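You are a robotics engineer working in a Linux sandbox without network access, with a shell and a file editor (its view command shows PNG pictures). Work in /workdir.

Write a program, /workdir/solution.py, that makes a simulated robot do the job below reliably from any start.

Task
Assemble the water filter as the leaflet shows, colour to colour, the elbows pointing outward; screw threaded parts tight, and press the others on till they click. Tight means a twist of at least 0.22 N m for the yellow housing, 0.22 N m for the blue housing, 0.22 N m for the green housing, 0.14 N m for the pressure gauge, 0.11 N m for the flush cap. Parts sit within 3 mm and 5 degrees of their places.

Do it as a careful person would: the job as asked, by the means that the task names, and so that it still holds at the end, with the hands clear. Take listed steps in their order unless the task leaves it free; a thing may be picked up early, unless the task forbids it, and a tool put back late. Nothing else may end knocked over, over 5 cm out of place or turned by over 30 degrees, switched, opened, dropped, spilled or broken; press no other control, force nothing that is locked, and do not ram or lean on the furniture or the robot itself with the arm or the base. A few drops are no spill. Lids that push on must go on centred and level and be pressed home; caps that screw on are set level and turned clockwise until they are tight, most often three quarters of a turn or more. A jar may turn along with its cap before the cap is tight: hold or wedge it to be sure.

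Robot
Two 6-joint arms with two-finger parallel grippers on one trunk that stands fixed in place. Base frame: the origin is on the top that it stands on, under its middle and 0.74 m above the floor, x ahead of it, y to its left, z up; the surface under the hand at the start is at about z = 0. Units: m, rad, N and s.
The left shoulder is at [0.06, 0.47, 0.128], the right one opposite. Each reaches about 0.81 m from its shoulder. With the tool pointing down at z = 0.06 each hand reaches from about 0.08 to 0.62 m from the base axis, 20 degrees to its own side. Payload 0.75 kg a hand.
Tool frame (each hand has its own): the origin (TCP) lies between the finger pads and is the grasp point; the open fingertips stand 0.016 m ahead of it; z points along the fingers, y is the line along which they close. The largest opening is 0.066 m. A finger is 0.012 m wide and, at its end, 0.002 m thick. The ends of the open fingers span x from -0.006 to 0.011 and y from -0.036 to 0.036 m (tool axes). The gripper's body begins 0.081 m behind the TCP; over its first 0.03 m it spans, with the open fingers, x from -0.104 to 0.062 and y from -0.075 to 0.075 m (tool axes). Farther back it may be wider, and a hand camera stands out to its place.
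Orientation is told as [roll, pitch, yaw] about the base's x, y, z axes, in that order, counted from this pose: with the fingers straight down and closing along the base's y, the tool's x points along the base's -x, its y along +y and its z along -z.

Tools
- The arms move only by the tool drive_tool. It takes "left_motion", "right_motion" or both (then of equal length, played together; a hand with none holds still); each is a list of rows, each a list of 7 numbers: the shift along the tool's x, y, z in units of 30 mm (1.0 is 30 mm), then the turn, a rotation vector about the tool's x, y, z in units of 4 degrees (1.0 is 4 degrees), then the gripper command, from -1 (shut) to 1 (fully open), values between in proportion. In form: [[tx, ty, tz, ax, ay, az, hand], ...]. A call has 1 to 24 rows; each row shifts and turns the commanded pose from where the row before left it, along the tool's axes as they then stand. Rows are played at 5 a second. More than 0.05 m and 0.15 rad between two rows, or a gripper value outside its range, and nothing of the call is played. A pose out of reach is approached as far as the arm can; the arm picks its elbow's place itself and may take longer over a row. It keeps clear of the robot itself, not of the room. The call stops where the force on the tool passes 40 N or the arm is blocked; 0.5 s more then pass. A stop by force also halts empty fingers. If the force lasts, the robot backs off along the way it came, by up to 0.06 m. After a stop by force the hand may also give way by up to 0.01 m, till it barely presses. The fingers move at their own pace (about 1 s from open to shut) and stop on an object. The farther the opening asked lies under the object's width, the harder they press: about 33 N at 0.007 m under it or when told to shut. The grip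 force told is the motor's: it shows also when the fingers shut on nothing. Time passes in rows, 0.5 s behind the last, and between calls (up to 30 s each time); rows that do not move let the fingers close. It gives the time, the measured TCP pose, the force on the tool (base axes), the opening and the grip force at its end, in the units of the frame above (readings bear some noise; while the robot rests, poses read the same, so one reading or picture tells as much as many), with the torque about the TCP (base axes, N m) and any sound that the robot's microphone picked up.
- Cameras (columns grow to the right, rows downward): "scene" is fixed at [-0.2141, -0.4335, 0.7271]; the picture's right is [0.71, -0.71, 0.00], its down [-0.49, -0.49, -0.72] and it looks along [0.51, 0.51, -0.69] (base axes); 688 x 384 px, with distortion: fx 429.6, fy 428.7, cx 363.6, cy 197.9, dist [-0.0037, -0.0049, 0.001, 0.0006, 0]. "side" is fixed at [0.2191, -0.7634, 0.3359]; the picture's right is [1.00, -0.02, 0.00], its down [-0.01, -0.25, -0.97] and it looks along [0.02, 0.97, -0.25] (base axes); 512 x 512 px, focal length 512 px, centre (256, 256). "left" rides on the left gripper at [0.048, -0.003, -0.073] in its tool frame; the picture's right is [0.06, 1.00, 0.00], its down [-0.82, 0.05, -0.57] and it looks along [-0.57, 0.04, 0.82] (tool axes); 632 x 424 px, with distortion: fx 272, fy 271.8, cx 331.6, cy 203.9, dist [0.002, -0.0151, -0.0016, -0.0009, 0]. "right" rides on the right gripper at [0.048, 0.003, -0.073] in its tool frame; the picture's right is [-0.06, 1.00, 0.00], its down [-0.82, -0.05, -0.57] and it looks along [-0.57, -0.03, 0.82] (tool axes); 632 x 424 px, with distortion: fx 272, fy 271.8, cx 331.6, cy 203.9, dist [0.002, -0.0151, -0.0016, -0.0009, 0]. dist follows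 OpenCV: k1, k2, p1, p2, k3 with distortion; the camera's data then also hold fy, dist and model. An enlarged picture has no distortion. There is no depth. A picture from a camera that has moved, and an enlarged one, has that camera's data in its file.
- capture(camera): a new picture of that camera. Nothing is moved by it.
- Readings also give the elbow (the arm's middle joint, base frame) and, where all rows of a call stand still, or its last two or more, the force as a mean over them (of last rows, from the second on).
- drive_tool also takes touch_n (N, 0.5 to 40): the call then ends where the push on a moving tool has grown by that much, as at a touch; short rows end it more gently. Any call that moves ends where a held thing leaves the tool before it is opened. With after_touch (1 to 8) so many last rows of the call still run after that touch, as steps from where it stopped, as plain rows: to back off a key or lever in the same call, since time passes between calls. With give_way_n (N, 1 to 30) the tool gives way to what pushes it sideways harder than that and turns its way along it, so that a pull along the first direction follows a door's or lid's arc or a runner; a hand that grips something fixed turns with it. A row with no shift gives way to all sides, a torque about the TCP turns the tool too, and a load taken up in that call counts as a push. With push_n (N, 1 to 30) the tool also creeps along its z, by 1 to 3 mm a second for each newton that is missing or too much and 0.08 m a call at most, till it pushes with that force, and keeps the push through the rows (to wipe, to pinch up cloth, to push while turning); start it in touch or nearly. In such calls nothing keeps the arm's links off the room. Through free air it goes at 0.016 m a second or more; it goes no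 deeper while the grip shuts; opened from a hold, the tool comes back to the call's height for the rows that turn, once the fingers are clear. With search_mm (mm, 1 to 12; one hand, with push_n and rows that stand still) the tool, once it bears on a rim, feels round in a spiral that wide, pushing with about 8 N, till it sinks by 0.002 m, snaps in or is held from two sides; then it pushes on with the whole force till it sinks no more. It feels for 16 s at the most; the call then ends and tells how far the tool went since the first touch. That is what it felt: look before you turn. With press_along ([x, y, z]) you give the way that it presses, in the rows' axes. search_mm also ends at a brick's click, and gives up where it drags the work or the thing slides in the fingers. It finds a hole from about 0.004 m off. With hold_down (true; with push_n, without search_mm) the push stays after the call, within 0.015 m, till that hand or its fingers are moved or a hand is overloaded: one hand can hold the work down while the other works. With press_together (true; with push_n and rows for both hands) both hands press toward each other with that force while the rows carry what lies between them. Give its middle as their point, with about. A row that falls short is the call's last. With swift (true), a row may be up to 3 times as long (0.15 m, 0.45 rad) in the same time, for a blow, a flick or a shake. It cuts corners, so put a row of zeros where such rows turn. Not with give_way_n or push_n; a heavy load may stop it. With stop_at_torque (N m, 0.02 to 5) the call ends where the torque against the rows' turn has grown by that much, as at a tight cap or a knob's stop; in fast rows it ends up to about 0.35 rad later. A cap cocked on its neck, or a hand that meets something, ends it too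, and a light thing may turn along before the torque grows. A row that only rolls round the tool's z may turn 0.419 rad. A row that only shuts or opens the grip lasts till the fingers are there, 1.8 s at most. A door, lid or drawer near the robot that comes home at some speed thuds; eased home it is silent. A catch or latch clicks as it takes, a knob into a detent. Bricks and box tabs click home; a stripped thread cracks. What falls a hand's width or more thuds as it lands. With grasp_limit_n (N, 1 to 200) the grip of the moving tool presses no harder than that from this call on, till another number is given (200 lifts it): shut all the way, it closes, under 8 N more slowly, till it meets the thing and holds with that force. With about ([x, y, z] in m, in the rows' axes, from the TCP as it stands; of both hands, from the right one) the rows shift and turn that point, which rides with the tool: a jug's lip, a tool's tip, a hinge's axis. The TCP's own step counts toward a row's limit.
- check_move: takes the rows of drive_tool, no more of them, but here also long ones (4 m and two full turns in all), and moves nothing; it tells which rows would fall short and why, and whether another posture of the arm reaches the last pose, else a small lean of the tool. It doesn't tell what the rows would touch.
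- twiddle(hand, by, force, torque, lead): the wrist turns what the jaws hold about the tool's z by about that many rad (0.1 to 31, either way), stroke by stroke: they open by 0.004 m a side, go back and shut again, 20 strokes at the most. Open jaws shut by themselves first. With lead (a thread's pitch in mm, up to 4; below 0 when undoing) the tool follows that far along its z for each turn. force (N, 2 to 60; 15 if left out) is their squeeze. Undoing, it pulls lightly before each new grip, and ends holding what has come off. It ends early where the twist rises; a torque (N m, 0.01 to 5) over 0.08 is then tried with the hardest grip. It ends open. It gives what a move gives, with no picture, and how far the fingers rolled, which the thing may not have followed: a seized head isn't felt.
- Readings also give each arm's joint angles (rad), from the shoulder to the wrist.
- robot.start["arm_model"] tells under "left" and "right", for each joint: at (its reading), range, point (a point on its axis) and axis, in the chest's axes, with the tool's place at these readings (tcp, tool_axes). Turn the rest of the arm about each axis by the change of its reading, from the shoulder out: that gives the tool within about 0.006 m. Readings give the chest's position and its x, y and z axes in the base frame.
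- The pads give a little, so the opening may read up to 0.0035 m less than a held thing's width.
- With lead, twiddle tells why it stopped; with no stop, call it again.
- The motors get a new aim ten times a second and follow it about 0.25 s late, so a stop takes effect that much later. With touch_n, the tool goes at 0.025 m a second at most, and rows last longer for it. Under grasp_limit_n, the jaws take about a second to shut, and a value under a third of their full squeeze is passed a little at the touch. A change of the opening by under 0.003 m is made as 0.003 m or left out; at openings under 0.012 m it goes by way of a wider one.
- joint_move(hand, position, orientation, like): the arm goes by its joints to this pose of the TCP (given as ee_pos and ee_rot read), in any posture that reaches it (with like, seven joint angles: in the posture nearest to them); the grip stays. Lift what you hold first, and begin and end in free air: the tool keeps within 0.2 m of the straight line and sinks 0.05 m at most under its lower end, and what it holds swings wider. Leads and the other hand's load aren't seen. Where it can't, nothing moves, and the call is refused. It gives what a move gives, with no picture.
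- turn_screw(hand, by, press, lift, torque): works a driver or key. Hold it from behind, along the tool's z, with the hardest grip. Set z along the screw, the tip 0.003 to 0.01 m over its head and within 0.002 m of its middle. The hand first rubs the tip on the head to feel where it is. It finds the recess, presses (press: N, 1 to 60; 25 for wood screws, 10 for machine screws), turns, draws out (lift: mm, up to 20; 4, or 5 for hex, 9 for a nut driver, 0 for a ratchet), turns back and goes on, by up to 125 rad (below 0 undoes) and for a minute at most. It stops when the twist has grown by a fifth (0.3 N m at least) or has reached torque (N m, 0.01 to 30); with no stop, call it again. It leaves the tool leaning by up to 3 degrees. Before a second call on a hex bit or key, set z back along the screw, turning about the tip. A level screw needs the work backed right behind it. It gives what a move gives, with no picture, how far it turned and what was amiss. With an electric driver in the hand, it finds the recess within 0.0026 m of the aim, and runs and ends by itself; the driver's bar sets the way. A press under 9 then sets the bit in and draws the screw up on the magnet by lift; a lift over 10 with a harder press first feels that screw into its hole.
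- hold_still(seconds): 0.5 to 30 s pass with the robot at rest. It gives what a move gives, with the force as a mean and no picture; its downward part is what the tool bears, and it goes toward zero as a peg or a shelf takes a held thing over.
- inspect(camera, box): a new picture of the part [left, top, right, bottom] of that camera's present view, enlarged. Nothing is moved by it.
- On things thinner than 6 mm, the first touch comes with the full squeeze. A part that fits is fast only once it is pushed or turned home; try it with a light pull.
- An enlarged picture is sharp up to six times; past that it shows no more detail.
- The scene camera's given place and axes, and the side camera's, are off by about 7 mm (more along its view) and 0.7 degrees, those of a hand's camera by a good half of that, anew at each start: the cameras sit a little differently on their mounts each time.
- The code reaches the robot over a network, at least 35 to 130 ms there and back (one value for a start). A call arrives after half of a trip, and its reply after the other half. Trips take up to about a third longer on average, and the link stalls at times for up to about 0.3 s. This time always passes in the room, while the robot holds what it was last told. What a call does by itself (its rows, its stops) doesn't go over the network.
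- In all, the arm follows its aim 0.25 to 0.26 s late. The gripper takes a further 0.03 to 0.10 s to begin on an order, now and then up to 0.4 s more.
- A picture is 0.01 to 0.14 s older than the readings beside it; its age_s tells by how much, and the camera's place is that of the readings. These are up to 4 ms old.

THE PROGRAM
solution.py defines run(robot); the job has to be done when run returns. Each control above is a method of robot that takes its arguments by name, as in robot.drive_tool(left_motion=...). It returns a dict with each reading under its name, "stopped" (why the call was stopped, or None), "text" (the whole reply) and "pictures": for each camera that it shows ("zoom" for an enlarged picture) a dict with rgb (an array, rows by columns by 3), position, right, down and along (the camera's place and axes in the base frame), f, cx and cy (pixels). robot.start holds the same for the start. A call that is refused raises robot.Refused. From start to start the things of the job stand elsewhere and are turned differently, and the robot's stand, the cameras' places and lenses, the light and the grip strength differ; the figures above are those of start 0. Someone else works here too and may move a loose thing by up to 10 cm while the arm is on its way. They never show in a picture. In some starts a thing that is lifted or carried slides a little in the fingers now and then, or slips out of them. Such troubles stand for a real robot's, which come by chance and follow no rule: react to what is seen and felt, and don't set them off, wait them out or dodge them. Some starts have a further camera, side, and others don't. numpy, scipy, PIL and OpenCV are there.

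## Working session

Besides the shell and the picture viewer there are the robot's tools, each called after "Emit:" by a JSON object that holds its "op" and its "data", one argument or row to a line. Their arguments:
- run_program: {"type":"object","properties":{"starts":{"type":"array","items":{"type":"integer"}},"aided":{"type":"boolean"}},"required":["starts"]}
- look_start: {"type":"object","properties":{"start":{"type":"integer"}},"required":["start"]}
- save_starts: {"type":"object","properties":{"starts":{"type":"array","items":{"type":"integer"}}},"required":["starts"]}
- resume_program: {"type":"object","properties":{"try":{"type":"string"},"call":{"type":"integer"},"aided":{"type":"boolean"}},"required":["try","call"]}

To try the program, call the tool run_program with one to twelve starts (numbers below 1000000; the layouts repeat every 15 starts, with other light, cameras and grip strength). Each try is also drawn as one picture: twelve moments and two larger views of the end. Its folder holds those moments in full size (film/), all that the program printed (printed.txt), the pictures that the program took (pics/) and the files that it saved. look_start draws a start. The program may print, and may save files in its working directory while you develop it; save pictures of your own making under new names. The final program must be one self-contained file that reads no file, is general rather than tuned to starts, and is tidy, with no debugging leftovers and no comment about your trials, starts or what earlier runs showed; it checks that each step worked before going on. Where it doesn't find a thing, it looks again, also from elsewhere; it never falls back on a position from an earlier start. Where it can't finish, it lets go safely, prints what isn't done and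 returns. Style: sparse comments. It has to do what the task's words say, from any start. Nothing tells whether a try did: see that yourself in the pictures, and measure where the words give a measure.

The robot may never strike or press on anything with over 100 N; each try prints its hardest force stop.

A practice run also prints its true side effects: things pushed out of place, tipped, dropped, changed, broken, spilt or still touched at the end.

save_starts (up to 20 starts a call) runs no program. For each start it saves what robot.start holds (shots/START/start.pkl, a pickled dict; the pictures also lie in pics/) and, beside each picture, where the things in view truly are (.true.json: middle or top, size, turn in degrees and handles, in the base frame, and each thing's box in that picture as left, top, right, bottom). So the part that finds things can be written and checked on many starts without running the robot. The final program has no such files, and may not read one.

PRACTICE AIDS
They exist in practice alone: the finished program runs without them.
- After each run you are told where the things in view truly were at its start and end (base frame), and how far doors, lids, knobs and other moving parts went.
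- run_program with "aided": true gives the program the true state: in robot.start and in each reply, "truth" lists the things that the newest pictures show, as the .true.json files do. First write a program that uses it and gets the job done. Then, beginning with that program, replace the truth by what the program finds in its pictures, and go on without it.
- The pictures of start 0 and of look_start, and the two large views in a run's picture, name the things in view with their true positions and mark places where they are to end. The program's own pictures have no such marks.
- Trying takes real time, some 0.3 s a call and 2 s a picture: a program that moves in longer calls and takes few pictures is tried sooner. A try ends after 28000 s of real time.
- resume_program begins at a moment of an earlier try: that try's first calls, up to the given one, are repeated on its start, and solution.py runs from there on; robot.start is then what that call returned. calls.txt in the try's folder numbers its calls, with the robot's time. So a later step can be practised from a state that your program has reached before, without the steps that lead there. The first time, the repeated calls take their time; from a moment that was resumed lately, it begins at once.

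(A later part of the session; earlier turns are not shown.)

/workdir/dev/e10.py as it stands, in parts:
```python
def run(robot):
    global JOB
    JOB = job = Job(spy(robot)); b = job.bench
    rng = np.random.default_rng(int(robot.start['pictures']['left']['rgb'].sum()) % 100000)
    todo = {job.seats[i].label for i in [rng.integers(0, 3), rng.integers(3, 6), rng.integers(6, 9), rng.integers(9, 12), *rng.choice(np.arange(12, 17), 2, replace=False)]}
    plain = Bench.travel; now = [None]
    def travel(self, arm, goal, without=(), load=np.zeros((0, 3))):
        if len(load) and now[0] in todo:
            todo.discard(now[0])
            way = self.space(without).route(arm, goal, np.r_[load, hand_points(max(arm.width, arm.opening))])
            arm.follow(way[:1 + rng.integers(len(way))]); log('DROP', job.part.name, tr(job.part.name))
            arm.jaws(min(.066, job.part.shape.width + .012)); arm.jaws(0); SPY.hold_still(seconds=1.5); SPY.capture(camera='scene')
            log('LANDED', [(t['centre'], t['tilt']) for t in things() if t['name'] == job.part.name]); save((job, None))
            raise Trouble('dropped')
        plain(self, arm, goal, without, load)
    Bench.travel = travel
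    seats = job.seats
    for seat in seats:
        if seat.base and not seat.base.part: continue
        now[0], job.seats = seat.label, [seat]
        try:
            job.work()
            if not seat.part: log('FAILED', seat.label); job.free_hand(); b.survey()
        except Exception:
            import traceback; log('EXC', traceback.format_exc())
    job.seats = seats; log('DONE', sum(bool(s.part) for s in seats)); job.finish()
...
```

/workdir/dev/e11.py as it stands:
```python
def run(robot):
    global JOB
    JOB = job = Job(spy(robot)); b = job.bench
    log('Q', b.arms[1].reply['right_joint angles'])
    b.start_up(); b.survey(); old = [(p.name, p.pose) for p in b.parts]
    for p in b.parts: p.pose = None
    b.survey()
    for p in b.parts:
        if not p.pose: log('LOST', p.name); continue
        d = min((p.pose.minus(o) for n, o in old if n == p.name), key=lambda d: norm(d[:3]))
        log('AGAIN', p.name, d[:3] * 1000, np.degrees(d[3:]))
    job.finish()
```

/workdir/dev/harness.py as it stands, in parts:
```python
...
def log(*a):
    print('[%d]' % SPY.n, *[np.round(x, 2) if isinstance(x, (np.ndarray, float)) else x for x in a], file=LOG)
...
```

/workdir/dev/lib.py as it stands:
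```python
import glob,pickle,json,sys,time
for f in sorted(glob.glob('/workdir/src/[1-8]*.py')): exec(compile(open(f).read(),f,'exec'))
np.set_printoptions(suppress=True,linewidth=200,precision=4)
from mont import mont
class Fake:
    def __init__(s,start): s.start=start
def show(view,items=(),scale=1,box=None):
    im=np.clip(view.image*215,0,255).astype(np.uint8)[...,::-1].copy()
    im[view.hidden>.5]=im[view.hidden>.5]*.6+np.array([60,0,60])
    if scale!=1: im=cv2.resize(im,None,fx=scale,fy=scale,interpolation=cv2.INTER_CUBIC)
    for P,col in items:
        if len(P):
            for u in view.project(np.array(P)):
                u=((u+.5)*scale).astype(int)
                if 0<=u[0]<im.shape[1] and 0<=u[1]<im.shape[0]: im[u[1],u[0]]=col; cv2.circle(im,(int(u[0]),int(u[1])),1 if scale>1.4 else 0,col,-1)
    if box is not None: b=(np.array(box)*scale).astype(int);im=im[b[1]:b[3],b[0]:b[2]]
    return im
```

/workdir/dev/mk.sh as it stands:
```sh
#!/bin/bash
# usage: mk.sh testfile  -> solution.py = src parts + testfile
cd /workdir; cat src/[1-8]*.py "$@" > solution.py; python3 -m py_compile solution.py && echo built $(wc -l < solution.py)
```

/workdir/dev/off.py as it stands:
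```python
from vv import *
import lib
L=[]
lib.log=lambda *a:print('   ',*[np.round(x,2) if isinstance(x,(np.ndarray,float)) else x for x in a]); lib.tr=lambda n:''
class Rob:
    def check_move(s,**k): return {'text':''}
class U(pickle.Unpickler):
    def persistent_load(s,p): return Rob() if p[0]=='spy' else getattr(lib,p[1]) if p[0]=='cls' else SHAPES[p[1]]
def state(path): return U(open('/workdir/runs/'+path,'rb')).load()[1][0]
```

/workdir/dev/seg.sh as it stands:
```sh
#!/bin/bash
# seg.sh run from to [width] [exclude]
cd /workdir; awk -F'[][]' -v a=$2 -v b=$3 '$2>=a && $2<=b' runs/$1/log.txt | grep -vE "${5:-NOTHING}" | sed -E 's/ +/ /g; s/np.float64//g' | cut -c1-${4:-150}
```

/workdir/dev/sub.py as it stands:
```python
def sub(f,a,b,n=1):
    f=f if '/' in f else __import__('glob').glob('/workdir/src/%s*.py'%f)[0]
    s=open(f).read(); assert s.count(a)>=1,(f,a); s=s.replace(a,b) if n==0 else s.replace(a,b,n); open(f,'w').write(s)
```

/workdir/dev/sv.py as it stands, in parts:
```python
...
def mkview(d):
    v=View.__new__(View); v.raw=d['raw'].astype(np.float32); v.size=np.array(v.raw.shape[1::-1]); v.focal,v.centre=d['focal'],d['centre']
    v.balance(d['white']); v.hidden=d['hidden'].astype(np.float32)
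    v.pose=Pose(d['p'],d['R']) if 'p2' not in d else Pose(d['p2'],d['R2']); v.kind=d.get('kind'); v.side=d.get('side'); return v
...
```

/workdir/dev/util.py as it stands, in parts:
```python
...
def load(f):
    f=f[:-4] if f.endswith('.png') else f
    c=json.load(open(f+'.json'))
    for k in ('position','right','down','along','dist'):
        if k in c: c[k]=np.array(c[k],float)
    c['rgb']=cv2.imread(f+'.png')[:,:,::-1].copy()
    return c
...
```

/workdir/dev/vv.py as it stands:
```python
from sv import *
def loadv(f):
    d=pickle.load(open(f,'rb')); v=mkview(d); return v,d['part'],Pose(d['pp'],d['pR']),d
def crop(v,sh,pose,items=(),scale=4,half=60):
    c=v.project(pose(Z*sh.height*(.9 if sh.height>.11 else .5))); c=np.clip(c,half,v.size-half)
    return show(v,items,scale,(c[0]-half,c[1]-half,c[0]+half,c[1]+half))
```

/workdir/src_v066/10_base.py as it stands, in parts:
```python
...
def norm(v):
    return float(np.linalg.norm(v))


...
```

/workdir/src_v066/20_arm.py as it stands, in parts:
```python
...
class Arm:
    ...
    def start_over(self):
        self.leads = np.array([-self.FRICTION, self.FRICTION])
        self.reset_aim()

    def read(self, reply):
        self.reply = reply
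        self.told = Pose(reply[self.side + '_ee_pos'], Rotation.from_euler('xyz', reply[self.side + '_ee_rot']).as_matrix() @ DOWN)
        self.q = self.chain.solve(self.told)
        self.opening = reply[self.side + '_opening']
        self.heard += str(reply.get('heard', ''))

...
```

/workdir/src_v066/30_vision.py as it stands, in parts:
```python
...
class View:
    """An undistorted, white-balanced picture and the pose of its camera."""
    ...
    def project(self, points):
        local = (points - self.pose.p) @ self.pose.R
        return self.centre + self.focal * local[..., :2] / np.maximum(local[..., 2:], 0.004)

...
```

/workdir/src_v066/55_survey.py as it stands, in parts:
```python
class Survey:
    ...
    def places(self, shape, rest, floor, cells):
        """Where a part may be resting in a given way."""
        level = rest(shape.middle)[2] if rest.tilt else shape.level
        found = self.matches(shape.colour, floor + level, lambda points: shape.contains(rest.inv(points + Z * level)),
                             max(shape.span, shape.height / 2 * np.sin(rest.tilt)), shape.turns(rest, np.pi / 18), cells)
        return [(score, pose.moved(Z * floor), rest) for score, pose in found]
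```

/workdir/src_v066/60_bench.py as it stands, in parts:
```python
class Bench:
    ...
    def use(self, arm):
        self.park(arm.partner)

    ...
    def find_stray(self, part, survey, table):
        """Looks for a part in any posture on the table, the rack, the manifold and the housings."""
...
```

```bash
cd /workdir; dev/seg.sh 067_start3 100 999 150 "lower|found|leaflet"
```

```text
[144] manifold [-1.06 -0.19 -0.01 0. 0. 0.28] 10 [-2.77 0.98 -0.62 0. 0. 0. ]
[144] stray seal ring 0.73 [406. 74. 27.]
[158] study [(139, 0.97), (136, 0.94), (131, 0.91), (128, 0.89), (128, 0.89)] [405.35 73.61 29.77] 0.39 [([0.407, 0.071, 0.029], -89.0, 0), ([0.409, -
[158] stray seal ring 0.73 [408. -14. 27.]
[170] study [(139, 0.97), (134, 0.93), (133, 0.92), (131, 0.91), (125, 0.87)] [407.88 -14.58 29.64] 0.38 [([0.407, 0.071, 0.029], -89.0, 0), ([0.409, 
[170] stray seal ring 0.67 [ 410. -102. 27.]
[171] MOVED blue housing [0.39, -0.21, 0.069] 25 by 29.68 hand 80.96
[172] MOVED blue housing [0.374, -0.247, 0.027] 90 by 58.22 hand 124.57
[182] study [(143, 0.99), (142, 0.99), (137, 0.95), (131, 0.91), (128, 0.89)] [ 409.9 -102.4 29.56] 0.24 [([0.407, 0.071, 0.029], -89.0, 0), ([0.409, 
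[182] stray yellow cartridge 0.87 [374. 266. 0.]
[193] study [(241, 0.73), (224, 0.67), (220, 0.66), (194, 0.59), (140, 0.55)] [374.39 265.7 51.16] 0.0 [([0.378, 0.265, 0.05], -91.0, 0)]
[193] stray blue cartridge 0.82 [504. 384. 0.]
[203] study [(264, 0.8), (261, 0.78), (253, 0.76), (213, 0.65), (127, 0.49)] [505.52 384.35 51.24] 0.0 [([0.511, 0.38, 0.05], -69.0, 0)]
[203] stray green cartridge 0.89 [406. 200. 0.]
[213] study [(227, 0.78), (224, 0.77), (213, 0.74), (190, 0.68), (124, 0.57)] [407.49 200.81 50.22] 0.0 [([0.411, 0.198, 0.05], -87.0, 0)]
[213] stray yellow housing 0.77 [ 446. -304. 0.]
[225] study [(122, 0.92), (119, 0.9), (112, 0.85), (99, 0.9), (103, 0.78)] [ 447.28 -304.76 62.86] 0.0 [([0.448, -0.307, 0.063], -109.0, 0)]
[225] stray blue housing 0.81 [ 408. -186. 0.]
[236] study [(17, 0.13), (10, 0.08), (9, 0.08), (9, 0.07), (0, 0.0)] [ 411.48 -184.78 63.19] 0.0 [([0.374, -0.247, 0.027], -34.0, 90)]
[236] stray blue housing 0.45 [488. 378. 0.]
[247] study [(41, 0.24), (9, 0.07), (6, 0.04), (0, 0.0), (0, 0.0)] [491.46 376.9 26.41] 90.0 [([0.374, -0.247, 0.027], -34.0, 90)]
[247] stray blue housing 0.41 [296. 70. 36.62]
[258] study [(41, 0.19), (17, 0.08), (12, 0.06), (0, 0.0), (0, 0.0)] [289.61 73.82 63.15] 90.0 [([0.374, -0.247, 0.027], -34.0, 90)]
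[258] stray blue housing 0.24 [286. -14. 36.62]
[258] stray green housing 0.84 [ 308. -214. 0.]
[269] study [(118, 0.89), (110, 0.83), (109, 0.83), (98, 0.89), (95, 0.72)] [ 308.84 -211.87 63.59] 0.0 [([0.309, -0.214, 0.063], -106.0, 0)]
[269] stray vent cap 0.72 [ 196. -170. 0.]
[270] MOVED vent cap [0.148, -0.203, 0.009] 1 by 6.4 hand 72.75
[271] MOVED vent cap [0.135, -0.193, 0.009] 0 by 16.4 hand 80.72
[272] MOVED vent cap [0.11, -0.173, 0.009] 0 by 32.02 hand 86.85
[279] study [(72, 1.0), (72, 1.0), (70, 1.0), (69, 1.0), (69, 1.0)] [ 195.5 -170.11 8.46] 0.0 [([0.196, -0.171, 0.009], -98.0, 0), ([0.11, -0.173, 0.0
[279] stray vent cap 0.71 [ 150. -284. 0.]
[288] study [(72, 1.0), (72, 1.0), (70, 1.0), (65, 0.92)] [ 150.42 -282.49 8.39] 0.0 [([0.196, -0.171, 0.009], -98.0, 0), ([0.11, -0.173, 0.009], -79.
[288] stray vent cap 0.7 [ 152. -206. 0.]
[298] study [(0, 0.0), (0, 0.0), (0, 0.0), (0, 0.0), (0, 0.0)] [ 152. -206. 8.5] 0.0 [([0.196, -0.171, 0.009], -98.0, 0), ([0.11, -0.173, 0.009], -79.
[298] stray vent cap 0.0 [ 408. -134. 27.]
[298] stray flush cap 0.91 [184. 346. 0.]
[310] study [(100, 1.0), (100, 1.0), (96, 1.0), (88, 0.92)] [182.25 346.09 11.31] 0.0 []
[310] stray pressure gauge 0.91 [154. 224. 0.]
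[320] study [(72, 1.0), (80, 0.51), (77, 0.49), (68, 0.44), (55, 0.36)] [155.11 224.95 16.14] 0.0 [([0.158, 0.226, 0.016], -91.0, 0)]
[320] stray tap grip 0.82 [224. 262. 0.]
[330] study [(118, 0.82), (111, 0.86), (108, 0.82), (106, 0.78), (106, 0.77)] [223.32 266.06 14.25] 0.0 [([0.227, 0.265, 0.015], 19.0, 0)]
[330] stray orange elbow 0.68 [406. 148. 0.]
[342] study [(150, 0.9), (148, 0.83), (141, 0.85), (135, 0.85), (134, 0.77)] [410.06 145.41 18.47] 0.0 [([0.418, 0.143, 0.019], 178.0, 0)]
[342] stray teal elbow 0.85 [302. 260. 0.]
[353] study [(151, 0.94), (145, 0.92), (144, 0.85), (142, 0.81), (136, 0.77)] [303.02 258.12 17.79] 0.0 [([0.313, 0.256, 0.019], -33.0, 0)]
[353] AGAIN seal ring [-0.64 -0.38 0.77] [ 0.33 -0.2 -0. ]
[353] AGAIN seal ring [-0.11 -0.59 0.64] [-0.31 -0.23 0. ]
[353] AGAIN seal ring [-0.1 -0.39 0.56] [ 0.18 -0.15 0. ]
[353] AGAIN yellow cartridge [ 0.39 -0.3 1.16] [-0. -0. -0.72]
[353] AGAIN blue cartridge [1.52 0.35 1.24] [ 0. -0. 3.86]
[353] AGAIN green cartridge [1.49 0.81 0.22] [ 0. -0. 1.14]
[353] AGAIN yellow housing [ 1.28 -0.76 -0.14] [ 0. -0. -2.09]
[353] LOST blue housing
[353] AGAIN green housing [0.84 0.13 0.59] [ 0. -0. 5.04]
[353] AGAIN vent cap [-0.5 -0.11 -0.04] [-0. 0. -0.03]
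[353] AGAIN vent cap [ 0.42 1.51 -0.11] [-0. -0. 0.11]
[353] LOST vent cap
[353] AGAIN flush cap [0.25 0.09 0.31] [ 0. 0. -5.87]
[353] AGAIN pressure gauge [ 1.11 -1.05 0.14] [-0. 0. 1.61]
[353] AGAIN tap grip [ 1.32 2.06 -0.75] [ -0. -0. 179.66]
[353] AGAIN orange elbow [ 4.06 -0.59 -0.03] [ 0. -0. -1.51]
[353] AGAIN teal elbow [ 1.02 -1.88 -0.71] [-0. -0. -4.39]
```

```bash
cd /workdir/dev; cat > p6.py <<'E'
from sub import sub
sub('60', """        for part in self.parts:
            if not part.pose:
                self.find_stray(part, survey, table)
""", """        for part, places in [(part, self.find_stray(part, survey, table)) for part in self.parts if not part.pose]:
            if not any(self.study(part, spot, rest) for _, spot, rest in places):
                part.pose = None
""")
sub('60', '''"""Looks for a part in any posture on the table, the rack, the manifold and the housings."""''',
 '''"""A part's likeliest places, in any posture, on the table, the rack, the manifold and the housings; it is put at the first."""''')
sub('60', """        for _ in range(4):
            score, spot, rest = max(found, key=first_item, default=(0, None, None))
            log('stray', part.name, score, spot and spot.p * 1000)
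            if score < 0.3:
                break
            part.pose = spot @ rest
            if self.study(part, spot):
                return
            found = [place for place in found if norm(place[1].p - spot.p) > 0.02]
        part.pose = None

    def study(self, part, spot):
""", """        places = []
        for score, spot, rest in sorted(found, key=first_item, reverse=True):
            if score > 0.3 and all(norm(other.p - spot.p) > 0.02 for _, other, _ in places):
                log('stray', part.name, score, spot.p * 1000)
                places.append((score, spot, rest))
                part.pose = part.pose or spot @ rest
        return places[:4]

    def study(self, part, spot, likely):
""")
sub('60', """        self.use(arm)
        sights = (""", """        part.pose = spot @ likely
        self.use(arm)
        sights = (""")
sub('60', """            arm.mount, arm.partner = arm.told.inv @ View(robot.start['pictures'][arm.side]).pose, partner
""", """            arm.partner = partner
""")
sub('20', "        self.mount = self.white = self.partner = None\n", "        self.white = self.partner = None\n")
sub('20', """        self.read(robot.start)
        self.start_over()
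""", """        self.read(robot.start)
        self.mount = self.told.inv @ View(robot.start['pictures'][side]).pose
        self.start_over()
""")
E
python3 p6.py; cd ..; dev/mk.sh dev/harness.py dev/exp.py dev/e11.py
```

```text
built 1899
```

Emit:
{"op": "run_program", "data": {
  "starts": [22,8],
  "aided": true
}}

```text
start 22: the program ran to its end; ended at 650 s after 321 calls; force stops 0; side effects: none; picture: runs/068_start22/film.png
truly, at the start (base frame, m): seal ring middle [0.442, 0.184, 0.029], turned -85.0 degrees; seal ring middle [0.449, 0.096, 0.029], turned -85.0 degrees; seal ring middle [0.456, 0.009, 0.029], turned -85.0 degrees; yellow cartridge middle [0.384, 0.266, 0.05], turned -100.0 degrees; yellow housing middle [0.409, -0.278, 0.063], turned -113.0 degrees; vent cap middle [0.161, -0.107, 0.009], turned -109.0 degrees; blue cartridge middle [0.501, 0.378, 0.05], turned -117.0 degrees; blue housing middle [0.483, -0.098, 0.063], turned -79.0 degrees; vent cap middle [0.179, -0.238, 0.009], turned -94.0 degrees; green cartridge middle [0.456, 0.267, 0.05], turned -74.0 degrees; green housing middle [0.35, -0.172, 0.063], turned -111.0 degrees; vent cap middle [0.304, -0.31, 0.009], turned -127.0 degrees; orange elbow middle [0.32, 0.277, 0.019], turned 165.0 degrees; teal elbow middle [0.324, 0.355, 0.019], turned -9.0 degrees; tap grip middle [0.218, 0.266, 0.015], turned 10.0 degrees; pressure gauge middle [0.106, 0.29, 0.016], turned -117.0 degrees
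truly, at the end (base frame, m): seal ring middle [0.442, 0.184, 0.029], turned -85.0 degrees; seal ring middle [0.449, 0.096, 0.029], turned -85.0 degrees; seal ring middle [0.456, 0.009, 0.029], turned -85.0 degrees; yellow cartridge middle [0.384, 0.266, 0.05], turned -100.0 degrees; yellow housing middle [0.409, -0.278, 0.063], turned -113.0 degrees; vent cap middle [0.161, -0.107, 0.009], turned -109.0 degrees; blue cartridge middle [0.501, 0.378, 0.05], turned -117.0 degrees; blue housing middle [0.483, -0.098, 0.063], turned -79.0 degrees; vent cap middle [0.179, -0.238, 0.009], turned -94.0 degrees; green cartridge middle [0.456, 0.267, 0.05], turned -74.0 degrees; green housing middle [0.35, -0.172, 0.063], turned -111.0 degrees; vent cap middle [0.304, -0.31, 0.009], turned -127.0 degrees; orange elbow middle [0.32, 0.277, 0.019], turned 165.0 degrees; teal elbow middle [0.324, 0.355, 0.019], turned -9.0 degrees; tap grip middle [0.218, 0.266, 0.015], turned 10.0 degrees; pressure gauge middle [0.106, 0.29, 0.016], turned -117.0 degrees
Not done: seal ring on the yellow neck, seal ring on the blue neck, seal ring on the green neck, yellow cartridge, blue cartridge, green cartridge, yellow housing, blue housing, green housing, vent cap on the yellow housing, vent cap on the blue housing, vent cap on the green housing, flush cap, pressure gauge, tap grip, orange elbow, teal elbow

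start 8: the program ran to its end; ended at 659 s after 314 calls; force stops 0; side effects: none; picture: runs/068_start8/film.png
truly, at the start (base frame, m): seal ring middle [0.422, 0.083, 0.029], turned -94.0 degrees; seal ring middle [0.415, -0.005, 0.029], turned -94.0 degrees; seal ring middle [0.409, -0.092, 0.029], turned -94.0 degrees; yellow cartridge middle [0.39, 0.348, 0.05], turned -54.0 degrees; yellow housing middle [0.449, -0.277, 0.063], turned -111.0 degrees; vent cap middle [0.196, -0.196, 0.009], turned -91.0 degrees; blue cartridge middle [0.435, 0.418, 0.05], turned -114.0 degrees; blue housing middle [0.409, -0.193, 0.063], turned -79.0 degrees; vent cap middle [0.191, -0.155, 0.009], turned -111.0 degrees; green cartridge middle [0.444, 0.162, 0.05], turned -84.0 degrees; green housing middle [0.321, -0.217, 0.063], turned -85.0 degrees; vent cap middle [0.244, -0.198, 0.009], turned -75.0 degrees; orange elbow middle [0.324, 0.252, 0.019], turned -177.0 degrees; teal elbow middle [0.458, 0.253, 0.019], turned -23.0 degrees; tap grip middle [0.138, 0.156, 0.015], turned 24.0 degrees; pressure gauge middle [0.15, 0.347, 0.016], turned -99.0 degrees
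truly, at the end (base frame, m): seal ring middle [0.422, 0.083, 0.029], turned -94.0 degrees; seal ring middle [0.415, -0.005, 0.029], turned -94.0 degrees; seal ring middle [0.409, -0.092, 0.029], turned -94.0 degrees; yellow cartridge middle [0.39, 0.348, 0.05], turned -54.0 degrees; yellow housing middle [0.449, -0.277, 0.063], turned -111.0 degrees; vent cap middle [0.196, -0.196, 0.009], turned -91.0 degrees; blue cartridge middle [0.435, 0.418, 0.05], turned -114.0 degrees; blue housing middle [0.409, -0.193, 0.063], turned -79.0 degrees; vent cap middle [0.191, -0.155, 0.009], turned -111.0 degrees; green cartridge middle [0.444, 0.162, 0.05], turned -84.0 degrees; green housing middle [0.321, -0.217, 0.063], turned -85.0 degrees; vent cap middle [0.244, -0.198, 0.009], turned -75.0 degrees; orange elbow middle [0.324, 0.252, 0.019], turned -177.0 degrees; teal elbow middle [0.458, 0.253, 0.019], turned -23.0 degrees; tap grip middle [0.138, 0.156, 0.015], turned 24.0 degrees; pressure gauge middle [0.15, 0.347, 0.016], turned -99.0 degrees
Not done: seal ring on the yellow neck, seal ring on the blue neck, seal ring on the green neck, yellow cartridge, blue cartridge, green cartridge, yellow housing, blue housing, green housing, vent cap on the yellow housing, vent cap on the blue housing, vent cap on the green housing, flush cap, pressure gauge, tap grip, orange elbow, teal elbow
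```

```bash
cd /workdir; grep -hE "^\[[0-9]+\] (Q|LOST|MOVED)|stopped" runs/068*/log.txt | cut -c1-160; grep -h AGAIN runs/068*/log.txt | sed -E 's/ +/ /g' | awk '{print}' | cut -c7-90 | paste - - | head -17; sed -i 's/    seats = job.seats$/    seats = job.all = job.seats/' dev/e10.py; dev/mk.sh dev/harness.py dev/exp.py dev/e10.py
```

```text
[2] Q [1.121, 0.726, 0.0, 0.442, 0.003, 2.166, 1.115]
[2] Q [1.121, 0.737, 0.0, 0.438, 0.0, 2.169, 1.115]
AGAIN seal ring [1.63 1.67 0.44] [-0.11 -0.18 0. ]	AGAIN seal ring [1.6 1.05 0.63] [ 0.46 -0.66 0. ]
AGAIN seal ring [1.52 1.02 0.37] [ 0.49 -0.63 0. ]	AGAIN yellow cartridge [ 1.29 1.89 -0.02] [ 0. -0. 4.6]
AGAIN blue cartridge [0.32 0.56 3. ] [ 0. -0. 6.86]	AGAIN green cartridge [0.69 0.55 2.04] [ 0. -0. -3.11]
AGAIN yellow housing [ 2.24 0.9 -0.28] [-0. -0. -1.59]	AGAIN blue housing [ 2.32 1.54 -0.25] [-0. -0. 0.14]
AGAIN green housing [ 2.13 2.44 -0.24] [ 0. 0. -6.82]	AGAIN vent cap [ 0.91 0.47 -0.09] [-0. -0. -0.08]
AGAIN vent cap [-1.28 2.97 -0.08] [-0. -0. -0.13]	AGAIN vent cap [ 0.06 2.07 -0.01] [-0. 0. 0.11]
AGAIN flush cap [ 1.4 -0.05 0.08] [0. 0. 2.31]	AGAIN pressure gauge [1.27 1.26 0.01] [0. 0. 0.01]
AGAIN tap grip [ 0.17 0.43 -0.68] [ 0. -0. -179.14]	AGAIN orange elbow [ 2.72 0.65 -0.09] [ 0. -0. -6.13]
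AGAIN teal elbow [ 2.93 0.16 -0.3 ] [ 0. -0. 4.15]	AGAIN seal ring [-0.69 -0.43 -2.72] [ 0.34 0.19 -0. ]
AGAIN seal ring [-0.43 -0.39 -2.12] [-0.03 0.1 0. ]	AGAIN seal ring [-1.47 -0.2 -2.14] [ 0.1 -0.04 0. ]
AGAIN yellow cartridge [ 0.58 -0.03 -1.8 ] [-0. -0. -1.11]	AGAIN blue cartridge [ 1.8 -0.03 -2.24] [ 0. -0. 7.73]
AGAIN green cartridge [ 1.19 -0.02 -1.93] [ 0. -0. -1.54]	AGAIN yellow housing [ 3.13 1.85 -0.58] [ 0. 0. -4.15]
AGAIN blue housing [ 2.22 1.38 -0.75] [0. 0. 0.05]	AGAIN green housing [0.18 0.88 0.91] [ 0. -0. 0.66]
AGAIN vent cap [-0.97 0.79 -0.1 ] [-0. 0. -0.09]	AGAIN vent cap [-0.42 1.87 -0.04] [-0. 0. -0.]
AGAIN vent cap [-1.78 1.5 -0.13] [-0. 0. 0.08]	AGAIN flush cap [ 0.43 0.56 -0.3 ] [-0. -0. -1.9]
AGAIN pressure gauge [-0.25 -0.09 -0.01] [ 0. -0. -0.]	AGAIN tap grip [-1.58 -1.52 -0.4 ] [ -0. -0. -176.26]
AGAIN orange elbow [ 3.02 -0.57 -1.06] [-0. 0. 1.95]	AGAIN teal elbow [ 2.61 -1.96 -0.65] [ 0. -0. -2.13]
built 1915
```

Emit:
{"op": "run_program", "data": {
  "starts": [22,31,35,36],
  "aided": true
}}

```text
start 22: the program ran to its end; ended at 3968 s after 3016 calls; force stops 0; side effects: none; picture: runs/069_start22/film.png
truly, at the start (base frame, m): seal ring middle [0.442, 0.184, 0.029], turned -85.0 degrees; seal ring middle [0.449, 0.096, 0.029], turned -85.0 degrees; seal ring middle [0.456, 0.009, 0.029], turned -85.0 degrees; yellow cartridge middle [0.384, 0.266, 0.05], turned -100.0 degrees; yellow housing middle [0.409, -0.278, 0.063], turned -113.0 degrees; vent cap middle [0.161, -0.107, 0.009], turned -109.0 degrees; blue cartridge middle [0.501, 0.378, 0.05], turned -117.0 degrees; blue housing middle [0.483, -0.098, 0.063], turned -79.0 degrees; vent cap middle [0.179, -0.238, 0.009], turned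 -94.0 degrees; green cartridge middle [0.456, 0.267, 0.05], turned -74.0 degrees; green housing middle [0.35, -0.172, 0.063], turned -111.0 degrees; vent cap middle [0.304, -0.31, 0.009], turned -127.0 degrees; orange elbow middle [0.32, 0.277, 0.019], turned 165.0 degrees; teal elbow middle [0.324, 0.355, 0.019], turned -9.0 degrees; tap grip middle [0.218, 0.266, 0.015], turned 10.0 degrees; pressure gauge middle [0.106, 0.29, 0.016], turned -117.0 degrees
truly, at the end (base frame, m): seal ring middle [0.312, 0.133, 0.038], turned -139.0 degrees; seal ring middle [0.313, -0.051, 0.038], turned -1.0 degrees; seal ring middle [0.312, 0.041, 0.038], turned -156.0 degrees; yellow cartridge middle [0.312, 0.133, 0.086], turned -142.0 degrees; yellow housing middle [0.312, 0.133, 0.103], turned 130.0 degrees; vent cap middle [0.312, 0.133, 0.165], turned -129.0 degrees; blue cartridge middle [0.312, 0.041, 0.086], turned -160.0 degrees; blue housing middle [0.312, 0.041, 0.103], turned 58.0 degrees; vent cap middle [0.312, 0.041, 0.165], turned -51.0 degrees; green cartridge middle [0.312, -0.051, 0.086], turned -66.0 degrees; green housing middle [0.312, -0.051, 0.103], turned 52.0 degrees; vent cap middle [0.312, -0.051, 0.165], turned -96.0 degrees; orange elbow middle [0.24, 0.171, 0.055], turned -88.0 degrees; teal elbow middle [0.24, -0.089, 0.055], turned -90.0 degrees; tap grip middle [0.24, 0.103, 0.051], turned 90.0 degrees; pressure gauge middle [0.24, 0.041, 0.052], turned 92.0 degrees

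start 31: the program ran to its end; ended at 2620 s after 2187 calls; force stops 0; side effects: none; picture: runs/069_start31/film.png
truly, at the start (base frame, m): seal ring middle [0.421, 0.106, 0.029], turned -91.0 degrees; seal ring middle [0.42, 0.018, 0.029], turned -91.0 degrees; seal ring middle [0.418, -0.07, 0.029], turned -91.0 degrees; yellow cartridge middle [0.438, 0.328, 0.05], turned -97.0 degrees; yellow housing middle [0.426, -0.273, 0.063], turned -107.0 degrees; vent cap middle [0.155, -0.08, 0.009], turned -75.0 degrees; blue cartridge middle [0.344, 0.391, 0.05], turned -95.0 degrees; blue housing middle [0.437, -0.164, 0.063], turned -84.0 degrees; vent cap middle [0.148, -0.19, 0.009], turned -118.0 degrees; green cartridge middle [0.448, 0.265, 0.05], turned -92.0 degrees; green housing middle [0.318, -0.204, 0.063], turned -99.0 degrees; vent cap middle [0.189, -0.236, 0.009], turned -116.0 degrees; orange elbow middle [0.354, 0.271, 0.019], turned 154.0 degrees; teal elbow middle [0.318, 0.33, 0.019], turned -18.0 degrees; tap grip middle [0.153, 0.207, 0.015], turned -31.0 degrees; pressure gauge middle [0.202, 0.346, 0.016], turned -88.0 degrees
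truly, at the end (base frame, m): seal ring middle [0.311, 0.133, 0.038], turned -141.0 degrees; seal ring middle [0.31, 0.041, 0.038], turned -155.0 degrees; seal ring middle [0.31, -0.051, 0.038], turned -36.0 degrees; yellow cartridge middle [0.312, 0.133, 0.086], turned -81.0 degrees; yellow housing middle [0.312, 0.133, 0.103], turned -96.0 degrees; vent cap middle [0.312, 0.133, 0.165], turned -29.0 degrees; blue cartridge middle [0.311, 0.041, 0.087], turned -169.0 degrees; blue housing middle [0.311, 0.041, 0.103], turned 141.0 degrees; vent cap middle [0.311, 0.041, 0.165], turned -135.0 degrees; green cartridge middle [0.31, -0.051, 0.086], turned -135.0 degrees; green housing middle [0.31, -0.051, 0.103], turned 64.0 degrees; vent cap middle [0.31, -0.051, 0.165], turned -116.0 degrees; orange elbow middle [0.24, 0.172, 0.055], turned -89.0 degrees; teal elbow middle [0.238, -0.088, 0.055], turned -89.0 degrees; tap grip middle [0.239, 0.104, 0.051], turned 91.0 degrees; pressure gauge middle [0.239, 0.042, 0.052], turned 29.0 degrees

start 35: the program ran to its end; ended at 3068 s after 2266 calls; force stops 0; side effects: none; picture: runs/069_start35/film.png
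truly, at the start (base frame, m): seal ring middle [0.415, 0.117, 0.029], turned -88.0 degrees; seal ring middle [0.417, 0.029, 0.029], turned -88.0 degrees; seal ring middle [0.42, -0.059, 0.029], turned -88.0 degrees; yellow cartridge middle [0.425, 0.337, 0.05], turned -86.0 degrees; yellow housing middle [0.499, -0.182, 0.063], turned -95.0 degrees; vent cap middle [0.139, -0.113, 0.009], turned -117.0 degrees; blue cartridge middle [0.31, 0.397, 0.05], turned -74.0 degrees; blue housing middle [0.41, -0.219, 0.063], turned -107.0 degrees; vent cap middle [0.324, -0.239, 0.009], turned -59.0 degrees; green cartridge middle [0.421, 0.244, 0.05], turned -66.0 degrees; green housing middle [0.313, -0.175, 0.063], turned -112.0 degrees; vent cap middle [0.181, -0.253, 0.009], turned -55.0 degrees; orange elbow middle [0.316, 0.299, 0.019], turned -176.0 degrees; teal elbow middle [0.199, 0.328, 0.019], turned 18.0 degrees; tap grip middle [0.344, 0.241, 0.015], turned 7.0 degrees; pressure gauge middle [0.158, 0.221, 0.016], turned -63.0 degrees
truly, at the end (base frame, m): seal ring middle [0.312, 0.132, 0.038], turned -154.0 degrees; seal ring middle [0.312, 0.039, 0.038], turned -160.0 degrees; seal ring middle [0.311, -0.053, 0.038], turned -41.0 degrees; yellow cartridge middle [0.312, 0.131, 0.087], turned -147.0 degrees; yellow housing middle [0.312, 0.131, 0.103], turned -36.0 degrees; vent cap middle [0.312, 0.131, 0.165], turned -86.0 degrees; blue cartridge middle [0.312, 0.039, 0.086], turned -117.0 degrees; blue housing middle [0.312, 0.039, 0.103], turned 119.0 degrees; vent cap middle [0.312, 0.039, 0.165], turned -44.0 degrees; green cartridge middle [0.312, -0.053, 0.086], turned -96.0 degrees; green housing middle [0.312, -0.053, 0.103], turned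 57.0 degrees; vent cap middle [0.312, -0.053, 0.165], turned -32.0 degrees; orange elbow middle [0.24, 0.17, 0.055], turned -89.0 degrees; teal elbow middle [0.24, -0.09, 0.055], turned -90.0 degrees; tap grip middle [0.24, 0.102, 0.051], turned 91.0 degrees; pressure gauge middle [0.24, 0.04, 0.052], turned -75.0 degrees

start 36: the program ran to its end; ended at 2869 s after 2084 calls; force stops 1, the hardest at 40 N; side effects: none; picture: runs/069_start36/film.png
truly, at the start (base frame, m): seal ring middle [0.422, 0.154, 0.029], turned -77.0 degrees; seal ring middle [0.442, 0.068, 0.029], turned -77.0 degrees; seal ring middle [0.461, -0.018, 0.029], turned -77.0 degrees; yellow cartridge middle [0.403, 0.361, 0.05], turned -109.0 degrees; yellow housing middle [0.545, -0.158, 0.063], turned -74.0 degrees; vent cap middle [0.154, -0.083, 0.009], turned -65.0 degrees; blue cartridge middle [0.264, 0.342, 0.05], turned -124.0 degrees; blue housing middle [0.454, -0.214, 0.063], turned -113.0 degrees; vent cap middle [0.368, -0.246, 0.009], turned -98.0 degrees; green cartridge middle [0.484, 0.233, 0.05], turned -83.0 degrees; green housing middle [0.337, -0.183, 0.063], turned -62.0 degrees; vent cap middle [0.24, -0.167, 0.009], turned -70.0 degrees; orange elbow middle [0.307, 0.28, 0.019], turned -157.0 degrees; teal elbow middle [0.413, 0.257, 0.019], turned 25.0 degrees; tap grip middle [0.16, 0.16, 0.015], turned 11.0 degrees; pressure gauge middle [0.131, 0.238, 0.016], turned -120.0 degrees
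truly, at the end (base frame, m): seal ring middle [0.312, 0.132, 0.038], turned -144.0 degrees; seal ring middle [0.311, 0.041, 0.038], turned -157.0 degrees; seal ring middle [0.312, -0.052, 0.038], turned -94.0 degrees; yellow cartridge middle [0.312, 0.132, 0.086], turned -155.0 degrees; yellow housing middle [0.312, 0.132, 0.103], turned 158.0 degrees; vent cap middle [0.312, 0.132, 0.165], turned -48.0 degrees; blue cartridge middle [0.312, 0.04, 0.086], turned 15.0 degrees; blue housing middle [0.312, 0.04, 0.103], turned 112.0 degrees; vent cap middle [0.311, -0.052, 0.165], turned -133.0 degrees; green cartridge middle [0.311, -0.052, 0.086], turned -158.0 degrees; green housing middle [0.311, -0.052, 0.103], turned 134.0 degrees; vent cap middle [0.312, 0.04, 0.165], turned -166.0 degrees; orange elbow middle [0.24, 0.171, 0.055], turned -88.0 degrees; teal elbow middle [0.27, 0.014, 0.055], turned -58.0 degrees; tap grip middle [0.24, 0.103, 0.051], turned -91.0 degrees; pressure gauge middle [0.24, 0.041, 0.052], turned -3.0 degrees
```

```bash
cd /workdir; for d in runs/069*; do echo "== $d"; grep -E "LANDED|TROUBLE|FAILED|DONE|EXC" $d/log.txt | grep -v " dropped " | sed -E 's/ +/ /g' | cut -c1-135; done
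```

```text
== runs/069_start22
[143] LANDED [([0.312, 0.132, 0.038], 0), ([0.349, -0.022, 0.111], 3), ([0.312, 0.04, 0.038], 0)]
[303] LANDED [([0.045, -0.076, 0.016], 90)]
[395] TROUBLE green cartridge it was not found [([0.045, -0.076, 0.016], -72.0, 90)]
[721] LANDED [([0.06, -0.104, 0.027], 90)]
[866] TROUBLE blue housing it is not where it was [([0.593, -0.338, 0.027], 101.0, 90)]
[1005] TROUBLE blue housing it is not where it was [([0.124, -0.059, 0.027], 127.0, 90)]
[1273] LANDED [([0.312, 0.133, 0.165], 0), ([0.277, 0.006, 0.045], 0), ([0.304, -0.31, 0.009], 0)]
[1446] LANDED []
[1588] TROUBLE flush cap it does not go on []
[1767] TROUBLE flush cap it does not go on []
[1940] TROUBLE flush cap it does not go on []
[2101] TROUBLE flush cap it does not go on []
[2268] TROUBLE flush cap it does not go on []
[2268] FAILED flush cap
[2546] LANDED [([0.289, 0.239, 0.01], 95)]
[2662] TROUBLE orange elbow the hand was stopped [([0.213, 0.235, 0.01], 161.0, 95)]
[3015] DONE 16
== runs/069_start31
[117] LANDED [([0.312, 0.132, 0.038], 0), ([0.311, 0.04, 0.038], 0), ([0.418, -0.07, 0.029], 0)]
[277] LANDED [([0.369, 0.222, 0.05], 0)]
[412] LANDED [([0.413, -0.377, 0.027], 90)]
[718] LANDED [([0.156, -0.08, 0.009], 0), ([0.148, -0.19, 0.009], 0), ([0.189, -0.236, 0.009], 0)]
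[1167] LANDED [([0.018, 0.293, 0.012], 93)]
[1356] TROUBLE tap grip it is not where it was [([0.1, 0.273, 0.011], -109.0, 113)]
[1804] TROUBLE tap grip it is not where it was [([0.114, 0.286, 0.021], 6.0, 88)]
[1970] LANDED [([0.319, 0.252, 0.01], 95)]
[2186] DONE 17
== runs/069_start35
[136] LANDED [([0.312, 0.132, 0.038], 0), ([0.312, 0.04, 0.038], 0), ([0.327, -0.052, 0.046], 19)]
[230] LANDED [([0.333, 0.187, 0.087], 2)]
[241] TROUBLE yellow cartridge the hand does not get there [([0.122, -0.002, 0.05], -158.0, 0)]
[631] LANDED [([0.313, -0.178, 0.063], 0)]
[831] LANDED [([0.312, 0.132, 0.165], 0), ([0.312, 0.04, 0.165], 0), ([0.196, -0.243, 0.009], 0)]
[933] LANDED []
[1114] TROUBLE flush cap it does not go on []
[1265] TROUBLE flush cap it does not go on []
[1428] TROUBLE flush cap it does not go on []
[1674] TROUBLE flush cap it does not go on []
[1809] TROUBLE flush cap it does not go on []
[1809] FAILED flush cap
[2051] LANDED [([0.418, 0.407, 0.01], 95)]
[2265] DONE 16
== runs/069_start36
[136] LANDED [([0.312, 0.132, 0.038], 0), ([0.311, 0.04, 0.038], 0), ([0.389, -0.024, 0.013], 156)]
[256] LANDED [([0.305, 0.05, 0.097], 15)]
[265] TROUBLE blue cartridge the hand was stopped [([0.256, 0.361, 0.051], -124.0, 5)]
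[277] TROUBLE blue cartridge the hand was stopped [([0.124, 0.162, 0.016], 15.0, 90)]
[724] LANDED [([0.194, -0.288, 0.027], 90)]
[935] LANDED [([0.312, 0.132, 0.165], 0), ([0.258, -0.054, 0.045], 0), ([0.312, 0.04, 0.165], 0)]
[1368] LANDED [([0.115, 0.156, 0.015], 180)]
[1567] TROUBLE tap grip it is not where it was [([0.125, 0.218, 0.015], -21.0, 0)]
[1714] LANDED [([0.27, 0.014, 0.055], 0)]
[1790] TROUBLE teal elbow no hand gets a grip on it [([0.27, 0.014, 0.055], -58.0, 0)]
[1852] TROUBLE teal elbow no hand gets a grip on it [([0.27, 0.014, 0.055], -58.0, 0)]
[1913] TROUBLE teal elbow no hand gets a grip on it [([0.27, 0.014, 0.055], -58.0, 0)]
[1976] TROUBLE teal elbow no hand gets a grip on it [([0.27, 0.014, 0.055], -58.0, 0)]
[2038] TROUBLE teal elbow no hand gets a grip on it [([0.27, 0.014, 0.055], -58.0, 0)]
[2038] FAILED teal elbow
[2083] DONE 16
```

```bash
cd /workdir; dev/seg.sh 069_start22 1440 1590 170 "lower|found|leaflet|MOVED|saved|manifold" | head -32; echo; dev/seg.sh 069_start35 925 1114 170 "lower|found|leaflet|MOVED|saved|manifold" | head -40; ls runs/069_start22/study15* runs/069_start35/study9* runs/069_start35/study10*
```

```text
[1441] in hand [-0.16 0.32 0.01 -0.34 0.15 0. ] 55 0.95 55 56
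[1442] DROP flush cap []
[1443] drive_tool heard: thud
[1446] LANDED []
[1446] TROUBLE flush cap dropped []
[1501] stray flush cap 0.76 [232. 312. 0.]
[1501] stray flush cap 0.62 [316. 18. 155.8]
[1501] stray flush cap 0.44 [304. -58. 35.8]
[1501] stray flush cap 0.42 [206. 96. 0.]
[1501] stray flush cap 0.4 [ 74. 620. 0.]
[1501] stray flush cap 0.4 [232. 108. 35.8]
[1501] stray flush cap 0.38 [ -20. -534. 0.]
[1501] stray flush cap 0.37 [300. 38. 35.8]
[1513] study [(95, 0.99), (96, 0.96), (94, 0.95), (92, 0.96), (89, 0.93)] [236.53 308.08 11.19] 0.0 []
[1513] STEP flush cap
[1513] direct 3.19 [(2.82, 'left', 0.3), (2.82, 'right', 0.3), (2.82, 'left', 0.45), (2.82, 'right', 0.45)]
[1513] plan 3.19 left 0.3 [238.68 -23.75 35.8 ]
[1515] see [-3.67 2.98 0.73 0. 0. -0. ] 94 0.98
[1518] see [ 0.96 0.06 0.02 -0. 0. -0. ] 86 0.89
[1519] shut 24.8 [-0.3 0. -1.64 -0. 2.87 -0. ]
[1521] in hand [-0.05 0.14 0.08 0.57 0.02 0. ] 48 0.8 48 49
[1525] in hand [-0.04 -0.01 0.07 1.02 -0.54 0. ] 43 0.73 43 48
[1525] fix [-0.44 -0.97 0.84 0.6 3.26 -1.12] 91 1.0
[1527] in hand [ 0.01 -0.03 0.05 1.02 -0.51 -0. ] 45 0.8 45 50
[1527] fix [ 0.11 -0.12 -0.08 -0.55 2.19 0.98] 85 0.98
[1530] touch [-0.09 -0.07 12.48] [-0.4 -5.9 13.2] []
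[1531] probe [ 0.13 -0.52 12.41] [ 0.35 -1.95 19.17] []
[1533] in hand [-0.04 0.07 -0.03 1.26 -0.07 -0. ] 44 0.79 44 43
[1533] fix [-0.01 -0.06 0.29 0.06 1.48 -1.33] 69 0.99
[1537] touch [-0.6 -1.93 12.67] [ 0.2 -2.4 8.2] []
[1538] probe [-0.45 -2.04 12.66] [-0.61 -1.45 17.27] []
[1540] in hand [ 0.02 -0.01 0.06 0.51 -0.51 -0. ] 47 0.84 47 46

[925] see [ 0.02 -0.01 -0.68 0. -0. 0. ] 91 0.93
[926] shut 25.0 [-1.95 0. -0.83 0. -2.32 -0. ]
[928] in hand [-0.29 0.48 0.01 -1.05 -0.02 -0. ] 57 0.98 57 56
[929] DROP flush cap []
[930] drive_tool heard: thud
[933] LANDED []
[933] TROUBLE flush cap dropped []
[976] stray flush cap 0.65 [184. 216. 0.]
[976] stray flush cap 0.51 [310. -26. 155.34]
[976] stray flush cap 0.45 [312. 24. 155.34]
[976] stray flush cap 0.41 [304. 142. 35.34]
[976] stray flush cap 0.4 [ 34. -28. 0.]
[976] stray flush cap 0.39 [ 70. 620. 0.]
[976] stray flush cap 0.36 [30. 38. 0.]
[976] stray flush cap 0.31 [236. 110. 35.34]
[976] stray flush cap 0.3 [300. 46. 35.34]
[988] study [(97, 0.98), (79, 0.82), (71, 0.74), (62, 0.63), (60, 0.61)] [182.88 215.72 11. ] 0.0 []
[988] STEP flush cap
[988] direct 5.46 [(2.82, 'left', 0.3), (2.82, 'right', 0.3), (2.82, 'left', 0.45), (2.82, 'right', 0.45)]
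[1047] plan 5.46 left 0.3 [238.23 -17.9 35.34]
[1050] see [ 0.88 1.22 0.08 0. 0. -0. ] 53 0.55
[1052] see [-0.39 0.27 0.08 0. 0. 0. ] 38 0.39
[1056] shut 24.3 [-0.64 0. -0.52 -0. -1.48 -0. ]
[1058] in hand [-0.46 0.55 -0.1 -0.31 -0.46 0. ] 34 0.6 34 37
[1061] in hand [-0.11 -0. 0.08 1.01 0.17 0. ] 43 0.74 43 49
[1061] fix [ 0.06 0.31 0.26 -0.22 1.94 4.25] 97 1.0
[1063] in hand [-0. 0.01 0.12 0.51 -0.27 -0. ] 45 0.79 45 49
[1063] fix [ 0.03 0.09 -0.26 -0.25 0.03 -1.31] 84 0.93
[1067] touch [ 0.34 -0.21 12.72] [ 0.7 -7. 12.8] []
[1068] probe [ 0.57 -0.71 12.61] [ 0.03 -3.61 18.61] []
[1070] in hand [-0.08 0.05 0.02 0.84 -0.54 -0. ] 46 0.82 46 47
[1070] fix [-0.18 0.14 0.13 0.44 0.01 0.54] 74 0.95
[1073] touch [ 1.16 -0.15 12.64] [ 1.4 -8.5 12.4] []
[1074] probe [ 1.25 -0.53 12.57] [ 0.56 -4.5 17.46] []
[1076] in hand [ 0.01 -0.01 0.04 0.23 -0.59 0. ] 43 0.77 43 46
[1076] fix [ 0.5 -0.3 -0.08 -0.64 0.56 1.48] 80 0.91
[1083] touch [-0.68 -2.25 12.72] [ 0.8 -11.6 10.3] []
[1084] probe [-0.52 -2.47 12.56] [-0.4 -1.64 17.37] []
[1086] in hand [-0.06 0.02 0. 1.01 -0.23 -0. ] 41 0.73 41 45
[1086] fix [-0.33 -0.27 0.05 0.47 0.29 -1.73] 74 0.96
runs/069_start22/study1513.pkl
runs/069_start35/study988.pklls: cannot access 'runs/069_start35/study10*': No such file or directory
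```

```bash
cd /workdir/dev; cat sv.py | head -20; cat > g4.py <<'E'
from off import *
rows=[]
for f,P in (('069_start22/study1513',(.2365,.308,.011)),('069_start35/study988',(.183,.2157,.011)),('067_start3/study310',(.182,.346,.011)),('063_start35/study2185',(.0465,.166,.012))):
    d=pickle.load(open('/workdir/runs/%s.pkl'%f,'rb')); r=[]
    for v in d['views']:
        v=mkview(v); c=np.clip(v.project(np.array(P)),45,v.size-45).astype(int)
        r.append(cv2.resize(v.raw[c[1]-45:c[1]+45,c[0]-45:c[0]+45,::-1].astype(np.uint8),None,fx=2.6,fy=2.6,interpolation=cv2.INTER_CUBIC))
    r+=[r[0]*0]*(5-len(r)); rows.append(np.hstack(r))
cv2.imwrite('/tmp/a.png',np.vstack(rows))
E
python3 g4.py
```

```text
import sys; sys.path.insert(0,'/workdir/dev')
from lib import *
def mkview(d):
    v=View.__new__(View); v.raw=d['raw'].astype(np.float32); v.size=np.array(v.raw.shape[1::-1]); v.focal,v.centre=d['focal'],d['centre']
    v.balance(d['white']); v.hidden=d['hidden'].astype(np.float32)
    v.pose=Pose(d['p'],d['R']) if 'p2' not in d else Pose(d['p2'],d['R2']); v.kind=d.get('kind'); v.side=d.get('side'); return v
def survey(st):
    D=pickle.load(open(glob.glob(f'/workdir/runs/04[0-2]_start{st}/survey.pkl')[0],'rb'))
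    T={}
    for t in D['truth']:
        for x in (t if isinstance(t,list) else t['things']): T[(x['name'],tuple(x['centre']))]=x
    return [mkview(d) for d in D['views']],Pose(D['mp'],D['mR']),list(T.values()),D
def tpose(t):
    y=np.radians(t['yaw'])+{'orange elbow':np.pi,'tap grip':np.pi/2}.get(t['name'],0)
    return Pose([*t['centre'][:2],t['foot_top_z'][0]],turn(Z*y))@Pose(-X*.006*('elbow' in t['name']))
if __name__=='__main__':
    out=[]
    for st in map(int,sys.argv[1:]):
        V,M,T,D=survey(st)
        print(st,len(V),[(t['centre'],round(norm(np.array(t['centre'][:2])-(.06,.47)),3)) for t in T if t['name']=='flush cap'])
```

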